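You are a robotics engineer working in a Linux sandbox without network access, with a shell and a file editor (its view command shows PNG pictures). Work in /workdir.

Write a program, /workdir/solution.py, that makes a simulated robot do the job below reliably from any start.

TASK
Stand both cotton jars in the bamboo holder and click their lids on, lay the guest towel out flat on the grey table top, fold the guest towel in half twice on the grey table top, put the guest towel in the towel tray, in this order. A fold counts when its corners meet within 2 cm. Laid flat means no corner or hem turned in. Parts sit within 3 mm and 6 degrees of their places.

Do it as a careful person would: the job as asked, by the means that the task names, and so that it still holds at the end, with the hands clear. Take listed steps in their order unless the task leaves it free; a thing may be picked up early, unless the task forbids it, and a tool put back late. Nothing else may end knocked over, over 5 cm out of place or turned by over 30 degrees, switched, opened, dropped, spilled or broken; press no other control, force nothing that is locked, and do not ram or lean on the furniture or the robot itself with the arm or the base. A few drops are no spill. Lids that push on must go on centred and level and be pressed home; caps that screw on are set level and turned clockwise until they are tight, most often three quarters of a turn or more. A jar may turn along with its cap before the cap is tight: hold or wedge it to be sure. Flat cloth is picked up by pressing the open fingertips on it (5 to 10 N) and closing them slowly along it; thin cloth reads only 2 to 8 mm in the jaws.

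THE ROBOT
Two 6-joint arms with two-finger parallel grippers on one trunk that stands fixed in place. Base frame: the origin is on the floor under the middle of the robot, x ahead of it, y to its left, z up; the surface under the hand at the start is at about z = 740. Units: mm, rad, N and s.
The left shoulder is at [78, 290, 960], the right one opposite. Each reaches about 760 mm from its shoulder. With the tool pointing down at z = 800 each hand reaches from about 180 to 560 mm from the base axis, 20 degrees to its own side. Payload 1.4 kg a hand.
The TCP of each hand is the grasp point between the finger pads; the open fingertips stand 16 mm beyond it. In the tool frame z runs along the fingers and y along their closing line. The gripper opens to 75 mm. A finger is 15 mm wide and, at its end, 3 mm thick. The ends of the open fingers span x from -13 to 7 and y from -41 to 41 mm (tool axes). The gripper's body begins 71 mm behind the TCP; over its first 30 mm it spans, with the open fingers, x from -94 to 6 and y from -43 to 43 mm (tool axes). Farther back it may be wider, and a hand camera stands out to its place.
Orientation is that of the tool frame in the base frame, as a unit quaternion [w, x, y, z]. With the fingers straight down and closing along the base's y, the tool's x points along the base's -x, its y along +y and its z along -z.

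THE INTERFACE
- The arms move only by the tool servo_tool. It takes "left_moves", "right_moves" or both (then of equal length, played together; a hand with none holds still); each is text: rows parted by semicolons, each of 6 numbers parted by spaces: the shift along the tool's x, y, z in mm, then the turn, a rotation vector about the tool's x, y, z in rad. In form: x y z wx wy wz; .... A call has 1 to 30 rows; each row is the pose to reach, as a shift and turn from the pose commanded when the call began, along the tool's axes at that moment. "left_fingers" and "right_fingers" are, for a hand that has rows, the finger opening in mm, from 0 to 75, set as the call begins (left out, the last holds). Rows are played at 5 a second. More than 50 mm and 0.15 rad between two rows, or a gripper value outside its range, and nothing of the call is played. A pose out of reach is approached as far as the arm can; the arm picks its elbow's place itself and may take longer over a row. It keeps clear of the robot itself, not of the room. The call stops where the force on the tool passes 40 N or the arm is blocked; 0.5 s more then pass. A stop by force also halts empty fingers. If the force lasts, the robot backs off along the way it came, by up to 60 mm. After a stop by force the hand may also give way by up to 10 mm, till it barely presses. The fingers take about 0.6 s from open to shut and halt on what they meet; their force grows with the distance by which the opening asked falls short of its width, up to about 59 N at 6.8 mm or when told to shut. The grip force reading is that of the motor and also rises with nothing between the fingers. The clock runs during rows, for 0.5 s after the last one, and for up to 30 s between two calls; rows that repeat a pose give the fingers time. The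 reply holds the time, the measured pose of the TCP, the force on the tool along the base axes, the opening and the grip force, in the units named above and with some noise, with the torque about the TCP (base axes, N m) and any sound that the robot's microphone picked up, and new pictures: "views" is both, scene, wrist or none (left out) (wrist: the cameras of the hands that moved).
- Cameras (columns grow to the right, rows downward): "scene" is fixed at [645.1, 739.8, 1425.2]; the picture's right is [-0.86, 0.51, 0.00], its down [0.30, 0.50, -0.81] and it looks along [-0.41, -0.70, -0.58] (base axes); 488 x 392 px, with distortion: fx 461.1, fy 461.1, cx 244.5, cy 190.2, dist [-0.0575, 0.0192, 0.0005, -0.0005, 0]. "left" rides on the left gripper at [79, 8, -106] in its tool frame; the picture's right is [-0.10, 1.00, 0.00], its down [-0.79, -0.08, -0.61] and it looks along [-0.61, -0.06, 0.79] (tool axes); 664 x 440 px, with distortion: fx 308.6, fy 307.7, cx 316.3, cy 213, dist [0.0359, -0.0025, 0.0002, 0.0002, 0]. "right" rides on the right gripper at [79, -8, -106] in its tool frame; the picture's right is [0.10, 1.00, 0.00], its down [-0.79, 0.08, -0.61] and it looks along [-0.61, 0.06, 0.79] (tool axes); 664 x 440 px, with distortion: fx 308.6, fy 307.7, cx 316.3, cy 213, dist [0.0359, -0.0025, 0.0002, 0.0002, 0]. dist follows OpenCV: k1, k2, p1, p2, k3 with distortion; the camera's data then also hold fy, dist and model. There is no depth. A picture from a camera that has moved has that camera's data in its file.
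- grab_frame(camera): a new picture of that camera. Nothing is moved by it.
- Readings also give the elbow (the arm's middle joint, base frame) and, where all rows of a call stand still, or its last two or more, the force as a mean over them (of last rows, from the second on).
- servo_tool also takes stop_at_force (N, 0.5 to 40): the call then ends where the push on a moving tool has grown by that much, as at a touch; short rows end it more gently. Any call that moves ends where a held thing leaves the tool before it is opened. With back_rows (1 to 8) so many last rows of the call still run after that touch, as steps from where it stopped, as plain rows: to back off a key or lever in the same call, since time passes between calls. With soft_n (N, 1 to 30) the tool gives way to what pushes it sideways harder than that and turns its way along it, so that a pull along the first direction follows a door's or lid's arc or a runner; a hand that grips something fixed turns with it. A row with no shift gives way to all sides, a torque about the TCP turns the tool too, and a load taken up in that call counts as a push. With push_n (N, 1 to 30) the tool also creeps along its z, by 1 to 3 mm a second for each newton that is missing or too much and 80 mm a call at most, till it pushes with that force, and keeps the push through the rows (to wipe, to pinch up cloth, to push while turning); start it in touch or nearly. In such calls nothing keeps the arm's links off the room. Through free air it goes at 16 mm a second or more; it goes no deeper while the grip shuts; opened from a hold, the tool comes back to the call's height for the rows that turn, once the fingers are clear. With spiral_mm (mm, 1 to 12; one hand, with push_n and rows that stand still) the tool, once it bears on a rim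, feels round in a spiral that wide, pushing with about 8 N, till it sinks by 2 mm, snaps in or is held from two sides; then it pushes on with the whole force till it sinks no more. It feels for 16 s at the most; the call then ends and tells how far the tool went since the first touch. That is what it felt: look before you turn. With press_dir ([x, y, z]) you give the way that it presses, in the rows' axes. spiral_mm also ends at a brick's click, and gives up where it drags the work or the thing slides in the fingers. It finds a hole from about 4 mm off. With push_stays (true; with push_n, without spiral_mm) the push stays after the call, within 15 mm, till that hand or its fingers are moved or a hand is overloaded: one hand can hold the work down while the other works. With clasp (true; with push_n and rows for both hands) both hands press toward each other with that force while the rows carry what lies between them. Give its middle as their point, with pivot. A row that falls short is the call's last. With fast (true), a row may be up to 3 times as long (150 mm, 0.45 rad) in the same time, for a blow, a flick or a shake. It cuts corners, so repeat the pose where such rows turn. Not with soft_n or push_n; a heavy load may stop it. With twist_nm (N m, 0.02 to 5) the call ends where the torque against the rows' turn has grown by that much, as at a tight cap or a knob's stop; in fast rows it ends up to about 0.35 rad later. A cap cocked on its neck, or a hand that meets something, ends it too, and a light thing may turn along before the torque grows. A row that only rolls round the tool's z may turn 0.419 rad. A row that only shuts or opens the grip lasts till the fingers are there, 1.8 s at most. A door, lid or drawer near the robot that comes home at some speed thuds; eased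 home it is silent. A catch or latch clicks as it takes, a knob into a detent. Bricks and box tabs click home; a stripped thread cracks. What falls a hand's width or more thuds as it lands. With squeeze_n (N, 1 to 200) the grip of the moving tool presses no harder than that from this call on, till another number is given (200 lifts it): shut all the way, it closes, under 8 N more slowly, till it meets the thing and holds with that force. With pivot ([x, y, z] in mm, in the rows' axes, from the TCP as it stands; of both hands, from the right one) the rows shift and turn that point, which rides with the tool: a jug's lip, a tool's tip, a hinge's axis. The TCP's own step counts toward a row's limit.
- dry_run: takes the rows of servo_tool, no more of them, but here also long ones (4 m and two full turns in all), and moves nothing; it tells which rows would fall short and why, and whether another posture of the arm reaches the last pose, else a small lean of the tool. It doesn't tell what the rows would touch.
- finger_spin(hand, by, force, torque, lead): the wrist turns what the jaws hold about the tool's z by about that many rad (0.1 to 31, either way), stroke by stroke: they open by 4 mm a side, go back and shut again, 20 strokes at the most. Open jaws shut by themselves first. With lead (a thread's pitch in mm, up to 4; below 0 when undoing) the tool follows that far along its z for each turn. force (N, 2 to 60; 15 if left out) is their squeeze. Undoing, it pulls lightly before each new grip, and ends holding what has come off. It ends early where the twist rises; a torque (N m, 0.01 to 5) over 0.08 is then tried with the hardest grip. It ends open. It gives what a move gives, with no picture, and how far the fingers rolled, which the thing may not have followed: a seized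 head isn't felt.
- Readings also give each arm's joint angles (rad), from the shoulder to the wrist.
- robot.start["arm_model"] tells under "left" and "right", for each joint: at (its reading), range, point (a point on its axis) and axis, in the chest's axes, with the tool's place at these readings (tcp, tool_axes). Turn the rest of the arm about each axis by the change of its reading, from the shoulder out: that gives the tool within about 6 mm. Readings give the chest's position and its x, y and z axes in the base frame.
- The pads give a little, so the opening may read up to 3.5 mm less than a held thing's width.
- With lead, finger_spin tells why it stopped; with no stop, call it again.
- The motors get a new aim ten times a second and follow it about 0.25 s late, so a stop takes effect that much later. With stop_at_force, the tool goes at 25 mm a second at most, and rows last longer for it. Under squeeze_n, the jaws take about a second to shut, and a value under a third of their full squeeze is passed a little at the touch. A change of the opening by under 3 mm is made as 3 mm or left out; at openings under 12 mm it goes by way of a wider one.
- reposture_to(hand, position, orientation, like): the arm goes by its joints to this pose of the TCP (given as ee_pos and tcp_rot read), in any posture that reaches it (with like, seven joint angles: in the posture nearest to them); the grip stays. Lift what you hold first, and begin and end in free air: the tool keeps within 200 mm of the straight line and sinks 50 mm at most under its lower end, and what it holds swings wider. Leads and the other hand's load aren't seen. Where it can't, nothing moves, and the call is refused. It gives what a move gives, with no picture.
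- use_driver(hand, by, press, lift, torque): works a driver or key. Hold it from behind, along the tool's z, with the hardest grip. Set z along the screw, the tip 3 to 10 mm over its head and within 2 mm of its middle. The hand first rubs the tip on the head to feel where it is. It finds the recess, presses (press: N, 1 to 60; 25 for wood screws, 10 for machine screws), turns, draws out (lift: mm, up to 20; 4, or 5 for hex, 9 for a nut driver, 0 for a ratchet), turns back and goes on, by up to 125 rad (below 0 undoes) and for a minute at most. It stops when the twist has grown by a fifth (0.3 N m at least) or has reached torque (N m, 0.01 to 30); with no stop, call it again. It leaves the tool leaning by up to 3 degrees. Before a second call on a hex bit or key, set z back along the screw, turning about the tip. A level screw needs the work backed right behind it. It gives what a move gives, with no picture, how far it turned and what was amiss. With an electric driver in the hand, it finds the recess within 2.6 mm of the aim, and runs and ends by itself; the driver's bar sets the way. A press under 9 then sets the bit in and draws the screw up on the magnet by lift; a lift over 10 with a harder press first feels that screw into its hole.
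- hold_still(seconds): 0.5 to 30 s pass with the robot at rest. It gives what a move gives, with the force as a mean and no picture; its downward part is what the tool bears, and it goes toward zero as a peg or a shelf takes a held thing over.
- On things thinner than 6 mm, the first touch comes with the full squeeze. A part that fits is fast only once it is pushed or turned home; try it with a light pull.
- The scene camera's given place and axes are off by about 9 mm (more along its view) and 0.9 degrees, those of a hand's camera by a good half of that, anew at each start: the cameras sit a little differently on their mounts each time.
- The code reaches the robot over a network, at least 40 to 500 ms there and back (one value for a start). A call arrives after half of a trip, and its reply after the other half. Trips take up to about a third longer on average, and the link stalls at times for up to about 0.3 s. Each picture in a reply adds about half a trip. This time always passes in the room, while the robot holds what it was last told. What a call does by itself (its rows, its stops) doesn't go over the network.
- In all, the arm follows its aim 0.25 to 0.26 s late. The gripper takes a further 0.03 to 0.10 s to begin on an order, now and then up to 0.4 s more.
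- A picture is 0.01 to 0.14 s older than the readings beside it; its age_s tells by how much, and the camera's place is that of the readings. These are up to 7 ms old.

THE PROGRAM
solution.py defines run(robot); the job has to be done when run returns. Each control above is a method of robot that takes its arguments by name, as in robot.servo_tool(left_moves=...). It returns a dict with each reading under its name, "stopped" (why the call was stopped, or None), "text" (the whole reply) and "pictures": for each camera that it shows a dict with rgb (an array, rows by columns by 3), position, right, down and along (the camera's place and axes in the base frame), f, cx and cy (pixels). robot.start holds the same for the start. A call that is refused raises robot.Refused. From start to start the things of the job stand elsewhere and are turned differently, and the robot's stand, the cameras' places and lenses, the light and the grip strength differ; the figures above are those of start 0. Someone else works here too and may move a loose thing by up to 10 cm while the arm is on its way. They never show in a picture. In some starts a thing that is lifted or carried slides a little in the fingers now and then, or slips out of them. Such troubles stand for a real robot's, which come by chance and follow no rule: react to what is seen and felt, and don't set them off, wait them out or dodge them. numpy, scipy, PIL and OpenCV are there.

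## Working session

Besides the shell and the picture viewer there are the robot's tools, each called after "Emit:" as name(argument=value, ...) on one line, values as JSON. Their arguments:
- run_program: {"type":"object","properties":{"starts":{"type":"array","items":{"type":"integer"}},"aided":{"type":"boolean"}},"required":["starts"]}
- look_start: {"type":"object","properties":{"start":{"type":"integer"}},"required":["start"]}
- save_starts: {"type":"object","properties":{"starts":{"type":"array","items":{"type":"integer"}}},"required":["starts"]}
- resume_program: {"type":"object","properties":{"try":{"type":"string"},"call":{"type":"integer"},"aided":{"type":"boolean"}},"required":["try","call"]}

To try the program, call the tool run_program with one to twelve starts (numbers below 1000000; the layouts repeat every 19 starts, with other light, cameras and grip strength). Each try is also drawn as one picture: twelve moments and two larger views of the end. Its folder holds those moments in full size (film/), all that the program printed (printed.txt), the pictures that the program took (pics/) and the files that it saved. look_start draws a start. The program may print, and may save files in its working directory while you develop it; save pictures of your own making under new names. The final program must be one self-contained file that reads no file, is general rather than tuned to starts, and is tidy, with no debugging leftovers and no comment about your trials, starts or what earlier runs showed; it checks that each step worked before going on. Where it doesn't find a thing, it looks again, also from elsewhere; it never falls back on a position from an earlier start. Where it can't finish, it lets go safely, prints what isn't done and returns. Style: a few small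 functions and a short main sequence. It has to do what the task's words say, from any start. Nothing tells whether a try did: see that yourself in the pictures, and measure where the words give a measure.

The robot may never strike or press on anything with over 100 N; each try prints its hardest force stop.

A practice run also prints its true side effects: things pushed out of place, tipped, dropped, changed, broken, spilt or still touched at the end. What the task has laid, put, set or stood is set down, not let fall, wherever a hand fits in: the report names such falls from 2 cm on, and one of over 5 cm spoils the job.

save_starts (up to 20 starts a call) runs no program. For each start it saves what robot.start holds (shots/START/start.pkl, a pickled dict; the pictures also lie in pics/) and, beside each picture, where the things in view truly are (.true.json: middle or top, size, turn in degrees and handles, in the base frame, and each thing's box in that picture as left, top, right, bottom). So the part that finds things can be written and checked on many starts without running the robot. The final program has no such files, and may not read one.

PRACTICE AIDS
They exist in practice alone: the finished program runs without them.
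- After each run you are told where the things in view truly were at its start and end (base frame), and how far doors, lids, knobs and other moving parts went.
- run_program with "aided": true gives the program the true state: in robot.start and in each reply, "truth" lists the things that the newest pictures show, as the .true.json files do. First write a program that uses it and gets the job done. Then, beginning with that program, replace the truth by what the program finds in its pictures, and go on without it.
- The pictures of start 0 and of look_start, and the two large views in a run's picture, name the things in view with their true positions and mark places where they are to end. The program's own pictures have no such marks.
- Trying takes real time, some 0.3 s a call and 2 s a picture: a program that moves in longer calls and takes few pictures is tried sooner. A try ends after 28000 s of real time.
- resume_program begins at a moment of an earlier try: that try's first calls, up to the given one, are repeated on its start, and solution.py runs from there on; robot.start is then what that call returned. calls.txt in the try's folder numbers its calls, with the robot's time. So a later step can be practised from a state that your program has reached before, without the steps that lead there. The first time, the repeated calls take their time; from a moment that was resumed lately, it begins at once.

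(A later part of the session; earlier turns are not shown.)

View /workdir/tmp/v.png

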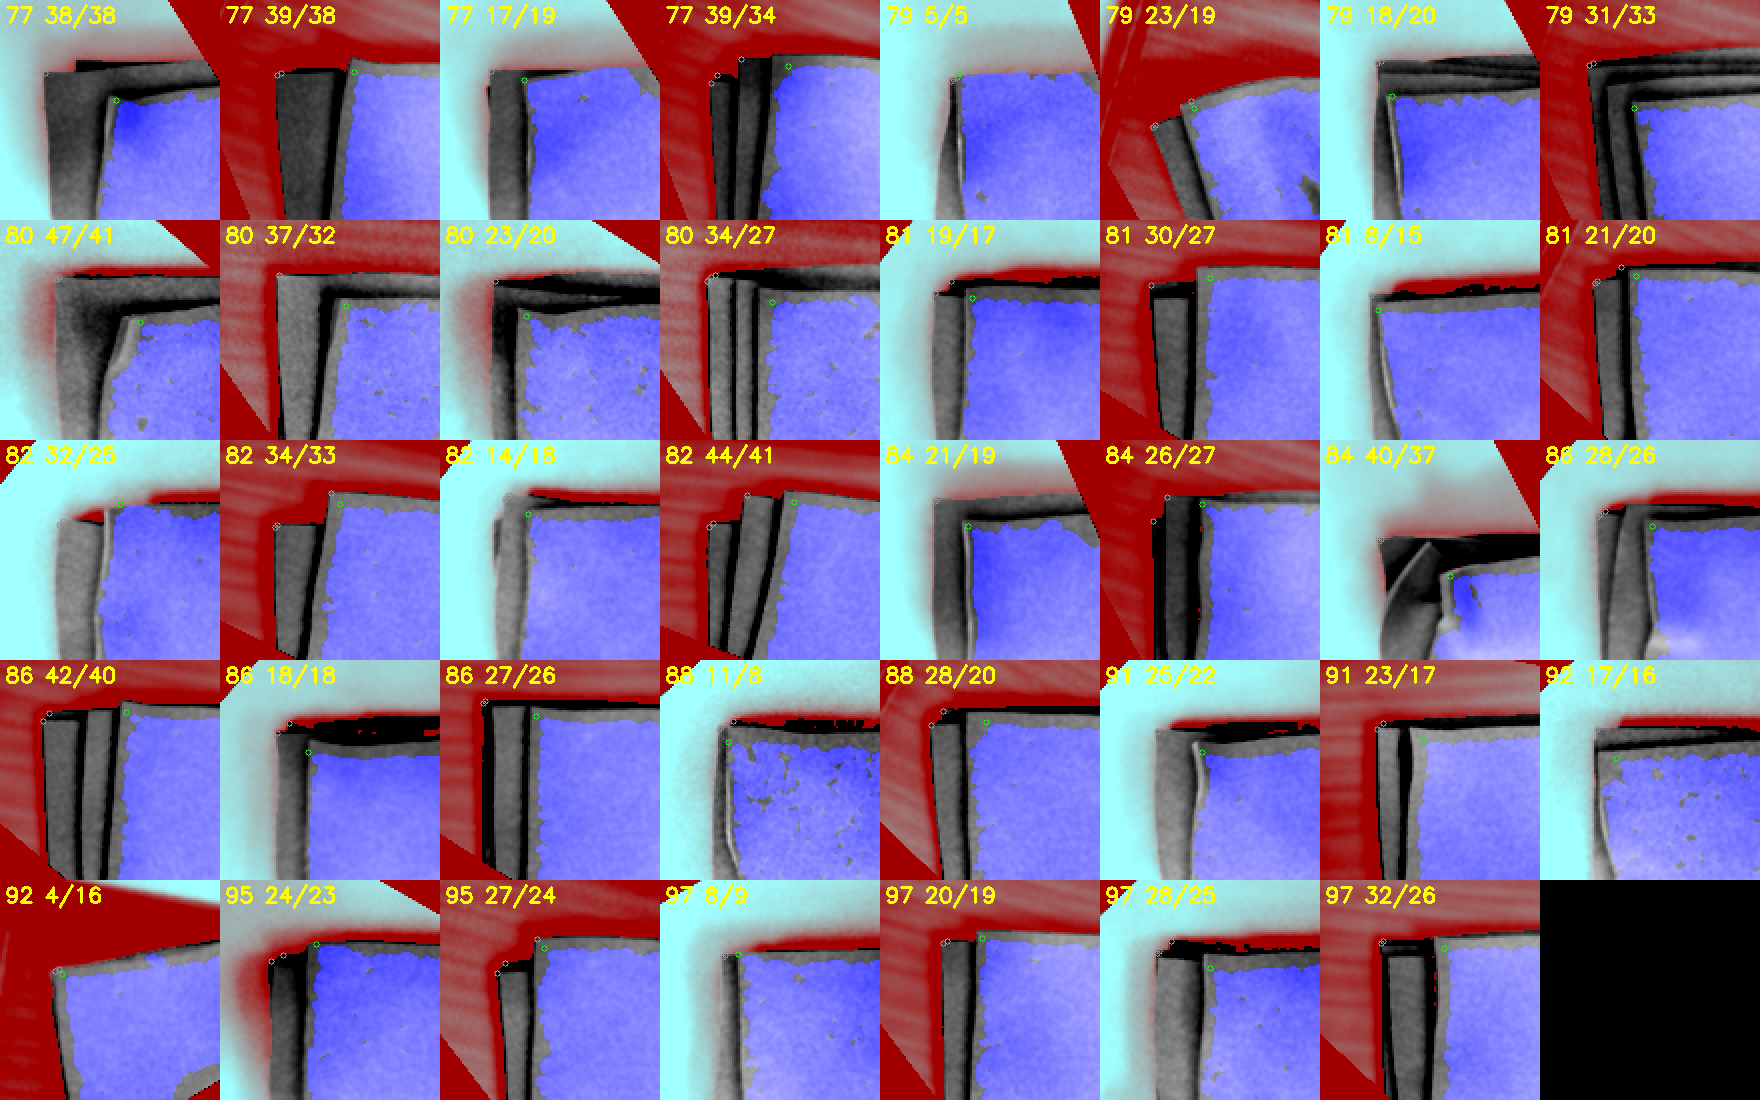

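```bash
cd /workdir; wc -l src/*.py; cat src/p6_towel.py | head -420
```

```text
   258 src/p1_geometry.py
    87 src/p2_motion.py
   302 src/p3_vision.py
   343 src/p4_scene.py
   343 src/p5_jars.py
   892 src/p6_towel.py
  2225 total


# ---------------------------------------------------------------- seeing the towel

LONG, SHORT = 412.0, 290.0
Corner = namedtuple("Corner", "flaw place inward")


def line_through(points):
    """The middle and direction of some points, and how far they stray from that line."""
    middle = points.mean(0)
    _, spread, axes = np.linalg.svd(points - middle, full_matrices=False)
    return middle, axes[0] * np.sign(axes[0] @ (points[-1] - points[0])), spread[1] / np.sqrt(len(points))


def crossing(point, direction, other, other_direction):
    return point + direction * ((other - point) @ left_of(other_direction)) / (direction @ left_of(other_direction))


class Cloth:
    """The towel's outline, anticlockwise in steps of 2 mm, as some views show it at a height over the table."""

    def __init__(self, views, near, height=3):
        self.views, self.grid = views, Grid(near, 480, 2)
        votes = evidence(views, "teal", self.grid, TABLE + height)
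        self.teal = cv2.morphologyEx((votes > 0).astype(np.uint8), cv2.MORPH_OPEN, np.ones((3, 3), np.uint8))
        rims = [rim[::-1, 0] * self.grid.cell + self.grid.places[0, 0]
                for rim in cv2.findContours(self.teal, cv2.RETR_EXTERNAL, cv2.CHAIN_APPROX_NONE)[0] if len(rim) > 40]
        if not rims:
            raise Failed("the towel is not to be seen")
        rim = max(rims, key=lambda rim: len(rim) - length(rim - near[:2]).min())
        rim = gaussian_filter1d(rim.astype(float), 1.2, axis=0, mode="wrap")
        run = np.r_[0, np.cumsum(length(np.roll(rim, -1, 0) - rim))]
        self.outline = np.stack([np.interp(np.arange(0, run[-1], 2), run[:-1], v, period=run[-1]) for v in rim.T], -1)
        self.middle = self.outline.mean(0)
        self.share = cv2.contourArea(self.outline.astype(np.float32)) / (LONG * SHORT)
        self.hidden = self.grid.read(cv2.dilate((votes == 0).astype(np.float32), np.ones((9, 9))), self.outline) > 0

    @cached_property
    def corners(self):
        """The places where the outline turns between two straight legs, those most like a towel's corner first."""
        outline = self.outline
        before, after = (unit(sign * (np.roll(outline, -18 * sign, 0) - outline)) for sign in (-1, 1))
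        bend = np.arctan2((left_of(before) * after).sum(1), (before * after).sum(1))
        corners = []
        for at in np.flatnonzero((bend == maximum_filter1d(bend, 25, mode="wrap")) & (bend > 0.7)):
            if np.take(self.hidden, at + np.arange(-10, 11), mode="wrap").any():
                continue
            legs = (at + np.array([np.arange(-30, -3), np.arange(4, 31)])) % len(outline)
            (one, coming, stray), (other, going, stray_too) = (line_through(outline[leg[~self.hidden[leg]]]) for leg in legs)
            angle = np.arctan2(left_of(coming) @ going, coming @ going)
            if 0.6 < angle < 2.7:
                place = crossing(one, coming, other, going)
                flaw = 3 * abs(angle - np.pi / 2) + stray + stray_too + 0.25 * length(outline - place).min()
                corners.append(Corner(flaw, place, unit(going - coming)))
        return sorted(corners, key=by_first)

    def corner_near(self, place, reach, flaw=np.inf):
        near = [corner for corner in self.corners if length(corner.place - place) < reach and corner.flaw < flaw]
        return min(near, key=lambda corner: length(corner.place - place), default=None)

    def corner_at(self, place, axes, stretch=(10, 45)):
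        """Where two edges meet near a place, given the two ways into the cloth.

        The second edge is taken at a stretch of it, by the distances from the corner; None if that is not seen.
        """
        facing = left_of(unit(np.roll(self.outline, -3, 0) - np.roll(self.outline, 3, 0))) @ axes.T
        for more, edge in itertools.product((45, 0, 0), (0, 1)):
            off, along = ((self.outline - place) @ axes[[edge, 1 - edge]].T).T
            first, last = stretch if edge else (10, 45)
            on = ~self.hidden & (facing[:, edge] > 0.7) & (abs(off) < 48) & (along > first) & (along < last + more)
            if on.sum() >= 3:
                place = place + np.median(off[on]) * axes[edge]
        return place if on.sum() >= 3 else None

    def box(self, away):
        """The corners of the tightest rectangle round the towel: far left, far right, near left, near right."""
        box = cv2.boxPoints(cv2.minAreaRect(self.outline.astype(np.float32))).astype(float)
        box = box[np.argsort(-box @ away)]
        return np.vstack([pair[np.argsort(-pair @ left_of(away))] for pair in (box[:2], box[2:])])

    @cached_property
    def creases(self):
        """How much darker each cell is than those round it, as along the edge of a layer that lies on another."""
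        total, weight = 0.0, 1e-6
        for view in self.views:
            light, seen = view.from_above(view.layers["light"], self.grid, TABLE + 8)
            total, weight = total + (1 - light / (cv2.GaussianBlur(light, (0, 0), 3) + 0.01)) * seen**4, weight + seen**4
        return total / weight

    def edge_shows(self, start, direction):
        """How plainly an edge, begun at a corner about along a direction, goes on over other cloth."""
        inner, best = cv2.erode(self.teal, np.ones((13, 13), np.uint8)), 0.0
        for angle in heading(direction) + np.linspace(-0.2, 0.2, 21):
            line = start + np.arange(40, 300, 2)[:, None] * toward(angle)
            line = line[self.grid.read(inner, line) > 0.5][:40]
            if len(line) > 20:
                best = max(best, np.median(self.grid.read(self.creases, line)))
        return best


def look_at(scene, places, distance):
    """Views of {arm: place}, at once where the arms leave each other room."""
    poses = {arm: scene.viewpoint(arm, at_height(place, TABLE), distance) for arm, place in places.items()}
    poses = {arm: pose for arm, pose in poses.items() if pose is not None}
    if len(poses) == 2 and apart(poses) > 10:
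        return scene.look(poses, room=90, fingers=75)
    views = []
    for arm, pose in poses.items():
        other = scene.rig.other(arm)
        if not holds(other):
            scene.park(other)
        if apart({arm: pose, other: None}) > 0:
            views += scene.look({arm: pose}, room=90, fingers=75)
    return views


def see_towel(scene, near, height=3):
    """Look at the towel with the free hands, from place to place, till all of its outline has been seen."""
    arms, tried = [arm for arm in scene.rig.arms if not holds(arm)], [near + 1000]
    aside = left_of(unit(near)) * 88 * (len(arms) - 1)
    views = look_at(scene, {arm: near + arm.side * aside for arm in arms}, 420)
    for _ in range(7):
        cloth = Cloth(views, near, height)
        hidden = cloth.outline[cloth.hidden]
        hidden = hidden[length(hidden[:, None] - tried).min(1, initial=99) > 70]
        if len(arms) == 1:
            hidden = hidden[length(hidden - scene.rig.other(arms[0]).place[:2]) > 230]
        if not len(hidden):
            break
        tried.append(hidden[(length(hidden[:, None] - hidden) < 120).sum(1).argmax()])
        place = tried[-1] + 20 * unit(tried[-1] - cloth.middle)
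        views += look_at(scene, {min(arms, key=lambda arm: arm.distance(place)): place}, 400)
    SHOW(views, cloth)
    return cloth


def find_towel(scene, near):
    """Look for the towel where it should be, then in the tray and all over the table."""
    for place in [near, scene.one("tray").place[:2], (420, 0), (380, 300), (380, -300), (600, 150), (600, -150)]:
        with suppress(Failed):
            cloth = see_towel(scene, np.array(place, float))
            if cloth.share > 0.1:
                return cloth
    raise Failed("the towel is not to be found")


# ---------------------------------------------------------------- gripping and carrying cloth

CLOTH_TILTS = np.radians([0, 6, 12, -8, 18, -16, 24, -24, 30, 36, 42, 47, 54, 60, 67, 75, 82, 90])
PINCH_INSET, PINCH_OPENING, CLOTH_SQUEEZE = 45.0, 60, 40
# A pinch of one layer reads less than this, and the edge of all four more than that.
ONE_LAYER, FOUR_LAYERS = 6.8, 8.3
# To take so many layers by their edge: how far from it and how high they are pinned, the openings, the most roll,
# the force on the table (a fingertip that is pressed hard sticks, so long sweeps are light), and the edge's height.
BITES = {1: (20, 3.3, [38, 0], 0.1, 13, 3), 2: (35, 6.1, [52, 39, 26, 0], 0.3, 7, 11),
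         4: (45, 13, [66, 52, 39, 27, 0], 0.66, 8, 14)}
# A grip shuts in steps, each with its pose and opening. One on an edge has the hand's yaw and tilt, that edge's
# place and height, the way into the cloth, and the way and distance from the nearer corner.
Grip = namedtuple("Grip", "cost poses openings force yaw tilt edge height inward aside", defaults=[None] * 9)
NO_GRIP = Grip(np.inf)


def fingertips(pose):
    return carry(pose, [-4.6 * np.tanh(10 * pose[2, 0]), 0, 16])


def tips_at(place, rotation):
    return frame(place - fingertips(frame(rotation=rotation)), rotation)


def holds(arm):
    return 1.2 < arm.opening < 25


def apart(poses):
    """How much room there is to spare between the two arms at {arm: pose, or None as it stands}."""
    one, other = (arm.body(pose) for arm, pose in poses.items())
    return length(one[:, None] - other).min() - 138


def possible(scene, arm, pose, opening=10):
    """Whether a pose is in reach and has room; the fingertips may be on the table or in the tray."""
    tray = scene.one("tray")
    within = outside("tray", carry(inverse(tray.pose), fingertips(pose))) < -8 - opening / 2
    return arm.slack(pose) > 0.06 and scene.room(arm, shifted(pose, 12 * UP), opening, [tray] * int(within)) > 9


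def carrying(scene, arm, place, grip=None):
    """The most upright pose with the shut fingertips at a place; an edge that they hold is kept level if it can be."""
    bearing = arm.bearing(place)
    spin = 0 if grip is None else grip.yaw - bearing

    def cost(lean):
        slant = 0 if grip is None else abs(np.sin(lean[0]) * np.cos(spin - lean[1]) - np.sin(grip.tilt))
        return abs(lean[0]) + abs(lean[1]) / 6 + 2 * slant

    leans = sorted(itertools.product(CLOTH_TILTS, (0, 0.5, -0.5, 1, -1, 1.5, -1.5)), key=cost)
    poses = (tips_at(place, aimed(bearing + swerve, tilt, spin - swerve)) for tilt, swerve in leans)
    return next((pose for pose in poses if possible(scene, arm, pose)), None)


def leaned(scene, arm, pose, back, angles, opening=10):
    """A pose turned about its fingertips, so that they point against a direction, by the first angle that is possible."""
    poses = (tips_at(fingertips(pose), turn(at_height(angle * left_of(back), 0)) @ pose[:3, :3]) for angle in angles)
    return next((pose for pose in poses if possible(scene, arm, pose, opening)), None)


def slant(grip, pose):
    """How far from level the edge is that a grip has taken, with the hand at a pose."""
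    return np.inf if pose is None else abs(np.arcsin(pose[2, 0]) + grip.tilt)


def plan_pinch(scene, arm, place, height=1):
    """The easiest way to pinch up the top layer at a place."""
    best = NO_GRIP
    for swerve in sorted(np.radians(np.arange(-75, 76, 15)), key=abs):
        if abs(swerve) >= best.cost:
            break
        poses = (tips_at(at_height(place, TABLE + height), aimed(arm.bearing(place) + swerve, tilt)) for tilt in CLOTH_TILTS)
        pose = next((pose for pose in poses if possible(scene, arm, pose, PINCH_OPENING)), None)
        if pose is not None:
            cost = abs(swerve) + 2 * np.arccos(-pose[2, 2]) ** 2
            best = min(best, Grip(cost, [pose, pose], [PINCH_OPENING, 0], 9), key=by_first)
    return best


def plan_bite(scene, arm, corner, aside, inward, layers):
    """The ways to take cloth by its edge, beside a corner, most upright first.

    The inner finger pins the cloth, and the hand rolls so that the outer one sweeps along the table and under it.
    """
    (bite, rise, openings, most, force, height), edge = BITES[layers], corner + aside
    pin = at_height(edge + bite * inward, TABLE - 1.5 + rise)
    widths = np.maximum(openings, 2.7 * layers)
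    rolls = np.arcsin(np.minimum(rise / widths, most))
    sides = sorted((left_of(inward), -left_of(inward)), key=lambda side: -side @ toward(arm.bearing(edge)))
    for tilt, side in itertools.product(CLOTH_TILTS[:12], sides):
        poses = (tips_at(pin - width / 2 * at_height(np.cos(roll) * inward, np.sin(roll)),
                         turn(at_height(-roll * left_of(inward), 0)) @ aimed(heading(side), tilt))
                 for width, roll in zip(widths, rolls))
        grip = Grip(abs(tilt), list(poses), openings, force, heading(side), tilt, edge, height, inward, aside)
        if fits(scene, arm, grip):
            yield grip


def fits(scene, arm, grip):
    return all(possible(scene, arm, grip.poses[step], max(10, grip.openings[step])) for step in (0, -1))


def aim_again(view, grip):
    """A grip on an edge, moved to where a close view shows that edge and its corner; None if they aren't there."""
    corner, inset = grip.edge - grip.aside, length(grip.aside)
    seen = Cloth([view], grip.edge, grip.height).corner_at(corner, np.array([unit(grip.aside), grip.inward]),
                                                           (inset - 8, inset + 8))
    DBG("aim", view.arm.name, seen is not None and np.array([unit(grip.aside), grip.inward]) @ (seen - corner), "corner", corner)
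    if seen is None:
        return None
    return grip._replace(poses=[shifted(pose, at_height(seen - corner, 0)) for pose in grip.poses])


def touch_down(scene, poses, force, heights=(25, 12, 6, 2)):
    """Lower the fingertips to {arm: pose} and press; tell how much higher than that they come to rest."""
    scene.rig.move({arm: [shifted(pose, z * UP) for z in heights] for arm, pose in poses.items()}, 22, touching=True)
    scene.rig.move({arm: [arm.pressing(shifted(arm.pose, -2 * UP), force)] for arm in poses}, step=6, touching=True)
    return {arm: UP * (fingertips(arm.pose) - fingertips(pose)) for arm, pose in poses.items()}


def grasp(scene, grips):
    """Press the open fingertips down at {arm: grip}, shut them and lift a little; tell whether all hold cloth."""
    rig, first, overs = scene.rig, next(iter(grips.values())), {}
    for arm, grip in grips.items():
        poses = [raised(backed(grip.poses[0], back), grip.poses[0][2, 3] + 100) for back in (45, 90, 0)]
        overs[arm] = next((pose for pose in poses if possible(scene, arm, pose, grip.openings[0])), poses[-1])
    scene.go(overs, room=80, fingers=first.openings[0])
    if first.edge is not None:
        grips = {view.arm: aim_again(view, grips[view.arm]) for view in rig.views(*grips)}
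        if any(grip is None for grip in grips.values()):
            return False
    rest = touch_down(scene, {arm: grip.poses[0] for arm, grip in grips.items()}, first.force if first.edge is None else 9)
    for step, opening in list(enumerate(first.openings))[1:]:
        ways = {arm: [arm.pressing(shifted(grip.poses[step], rest[arm]), grip.force)] for arm, grip in grips.items()}
        if rig.move(ways, 10 if len(first.openings) == 2 else 7, rest=0 if opening else 4, fingers=opening, squeeze_n=CLOTH_SQUEEZE, touching=True):
            DBG("JAM", step, str(rig.reply["stopped"])[:70])
            rig.move(ways, rest=4, fingers=opening, touching=True)
    rig.move({arm: [shifted(grip.poses[-1], 25 * UP)] for arm, grip in grips.items()}, step=12)
    DBG("lifted", *["%s tilt %.0f rest %.0f op %.1f" % (a.name, np.degrees(np.arccos(-g.poses[0][2, 2])), rest[a][2], a.opening) for a, g in grips.items()], TRUE(*grips))
    return all(holds(arm) for arm in grips)


def smooth_out(scene, arm, pose, openings, onward=np.zeros(2)):
    """Undo a pinch: press down at a pose and open step by step, so that the fingertips spread the ridge again."""
    pose = shifted(pose, touch_down(scene, {arm: pose}, 9, (6, 0))[arm])
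    for opening in openings:
        scene.rig.move({arm: [arm.pressing(shifted(pose, at_height(onward * (opening - 16), 0)), 9)]},
                       step=7, rest=1, fingers=opening, touching=True)
    lift_off(scene, arm)


def pinch(scene, grips, most):
    """Pinch up cloth: harder if a hand comes up empty; lightly and crosswise if it reads more than it should."""
    grasp(scene, grips)
    for arm, grip in grips.items():
        if arm.opening > most:
            smooth_out(scene, arm, shifted(grip.poses[0], 5 * UP), (30, PINCH_OPENING))
            turned = tips_at(fingertips(grip.poses[0]) + 3 * UP, grip.poses[0][:3, :3] @ about_z(np.pi / 2 * arm.side))
            pose = turned if possible(scene, arm, turned, 45) else grip.poses[0]
            grasp(scene, {arm: Grip(0, [pose, pose], [45, 0], 5)})
        if not holds(arm):
            grasp(scene, {arm: grip._replace(force=15)})
    return all(holds(arm) for arm in grips)


def bring(scene, ways, grips=None, step=30, **options):
    """Move the fingertips, with what they hold, in straight lines through {arm: [place, ...]}."""
    ways, poses = {arm: np.vstack([fingertips(arm.aim), way]) for arm, way in ways.items()}, {}
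    pieces = int(max(length(np.diff(way, axis=0)).max() for way in ways.values()) / 110) + 1
    for arm, way in ways.items():
        poses[arm] = [arm.aim]
        for place in np.linspace(way[:-1], way[1:], pieces + 1)[1:].swapaxes(0, 1).reshape(-1, 3):
            pose = carrying(scene, arm, place, grips and grips[arm])
            poses[arm].append(poses[arm][-1] if pose is None else pose)
            if pose is None: DBG("no pose", arm.name, place)
    if scene.rig.move({arm: way[1:] for arm, way in poses.items()}, step, **options):
        DBG("STOPPED", NEWS())
        scene.go({arm: way[-1] for arm, way in poses.items()}, step=step)


def lift_off(scene, *arms):
    scene.rig.move({arm: [shifted(arm.pose, 30 * UP), shifted(arm.pose, 75 * UP)] for arm in arms}, step=15)
    DBG("released", TRUE())


def release(scene, *arms, opening=30):
    scene.rig.stay(arms, 3, fingers=opening)
    lift_off(scene, *arms)


def pat(scene, poses):
    """Press down with the shut fingertips at {arm: pose}, where a grip has left the cloth curled up."""
    scene.go({arm: shifted(pose, 50 * UP) for arm, pose in poses.items()}, fingers=0, rest=1)
    touch_down(scene, poses, 10, (30, 18, 9, 3, 0))
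    scene.rig.stay(poses, 2, touching=True)
    lift_off(scene, *poses)


# ---------------------------------------------------------------- laying the towel out

Station = namedtuple("Station", "middle away")
GRIP_INSET = 13.0
# The hands' way when they lay the hanging towel down: how far from the station's middle, and how high.
LAY = np.array([(-215, 312), (-185, 278), (-70, 226), (20, 156), (90, 60), (124, 10)])


def station_points(station, across, deep):
    """A place by its distances to the left of the station's middle and away from the robot."""
    return station.middle + np.multiply.outer(across, left_of(station.away)) + np.multiply.outer(deep, station.away)


def laying_way(station, arm, span):
    places = np.maximum(station_points(station, arm.side * span / 2, LAY[:, 0]), [200, -np.inf])
    return np.c_[places, TABLE + LAY[:, 1]]


def plan_hem(scene, ends, goals, away):
    """Grips for both hands near the ends of a hem, by which it can be brought to {arm: places}, facing a way."""
    along, grips = unit(ends[1] - ends[0]), {}
    for arm, end in zip(scene.rig.arms, ends):
        for grip in itertools.islice(plan_bite(scene, arm, end, arm.side * GRIP_INSET * along, left_of(along), 1), 4):
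            grips[arm] = grip._replace(yaw=grip.yaw + heading(away) - heading(grip.inward))
            if all(carrying(scene, arm, place, grips[arm]) is not None for place in goals[arm]):
                break
        else:
            return None
    return grips


def clearance(station, points):
    """How far some points keep from the towel, as it lies flat at a station."""
    off = points[:, :2] - station.middle
    return np.maximum(abs(off @ left_of(station.away)) - LONG / 2, abs(off @ station.away) - SHORT / 2).min(-1)


def find_station(scene, holder_yields=False):
    """Where on the table the towel can lie flat, with every step of the work in reach."""
    footprints = [footprint(scene.one(kind)) for kind in ("tray", "holder")]
    if holder_yields:
        scene = copy.copy(scene)
        scene.things = scene.all("table", "tray")
    middles, options = Grid((400, -100), 400, 15).places.reshape(-1, 1, 2), []
    corners = np.array([1, -1, 1, -1]) * LONG / 2, np.array([1, 1, -1, -1]) * SHORT / 2
    feet = np.array([arm.foot[:2] for arm in scene.rig.arms * 2])
    for yaw in np.radians(np.arange(-60, 41, 10)):
        stations = Station(middles, toward(yaw))
        held = station_points(stations, *corners)
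        tray, holder = (clearance(stations, points) for points in footprints)
        free = [scene.inside_table(held).min(1) - 5, tray - 42, 22 + holder / 7 if holder_yields else holder - 25]
        near = [np.maximum(held[..., 0] - 245, -held[..., 1] - 520).min(1), (640 - length(held - feet).max(1)) / 4]
        cost = np.log(np.exp(-np.clip(free + near, -200, 200) / 15).sum(0))
        least = np.min(free[:3 - holder_yields], 0)
        options += [(cost[k], Station(middles[k, 0].astype(float), toward(yaw)))
                    for k in np.argsort(cost + 99 * (least < -6))[:12] if least[k] >= -6]
    for cost, station in sorted(options, key=by_first):
        flat = station_points(station, *corners)
        ways = {arm: laying_way(station, arm, LONG - 2 * GRIP_INSET)[[0, -1]] for arm in scene.rig.arms}
        if (all(plan_hem(scene, flat[2:] + off * station.away, ways, station.away) for off in (-10, 20))
                and plan_folds(scene, flat)):
            DBG("station", -15 * cost, station.middle, np.degrees(heading(station.away)))
            return station
    raise Failed("there is no room on the table to lay the towel out")


def pinch_first(scene, choices, height=1, most=ONE_LAYER):
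    """Pinch the towel at the first of some {arm: place} that is in reach and gives a hold."""
    missed = []
    for choice in choices:
        if len(missed) == 3 or any(length(place - other) < 20 for place in choice.values() for other in missed):
            continue
        grips = {arm: plan_pinch(scene, arm, place, height) for arm, place in choice.items()}
        if max(grip.cost for grip in grips.values()) < np.inf:
```

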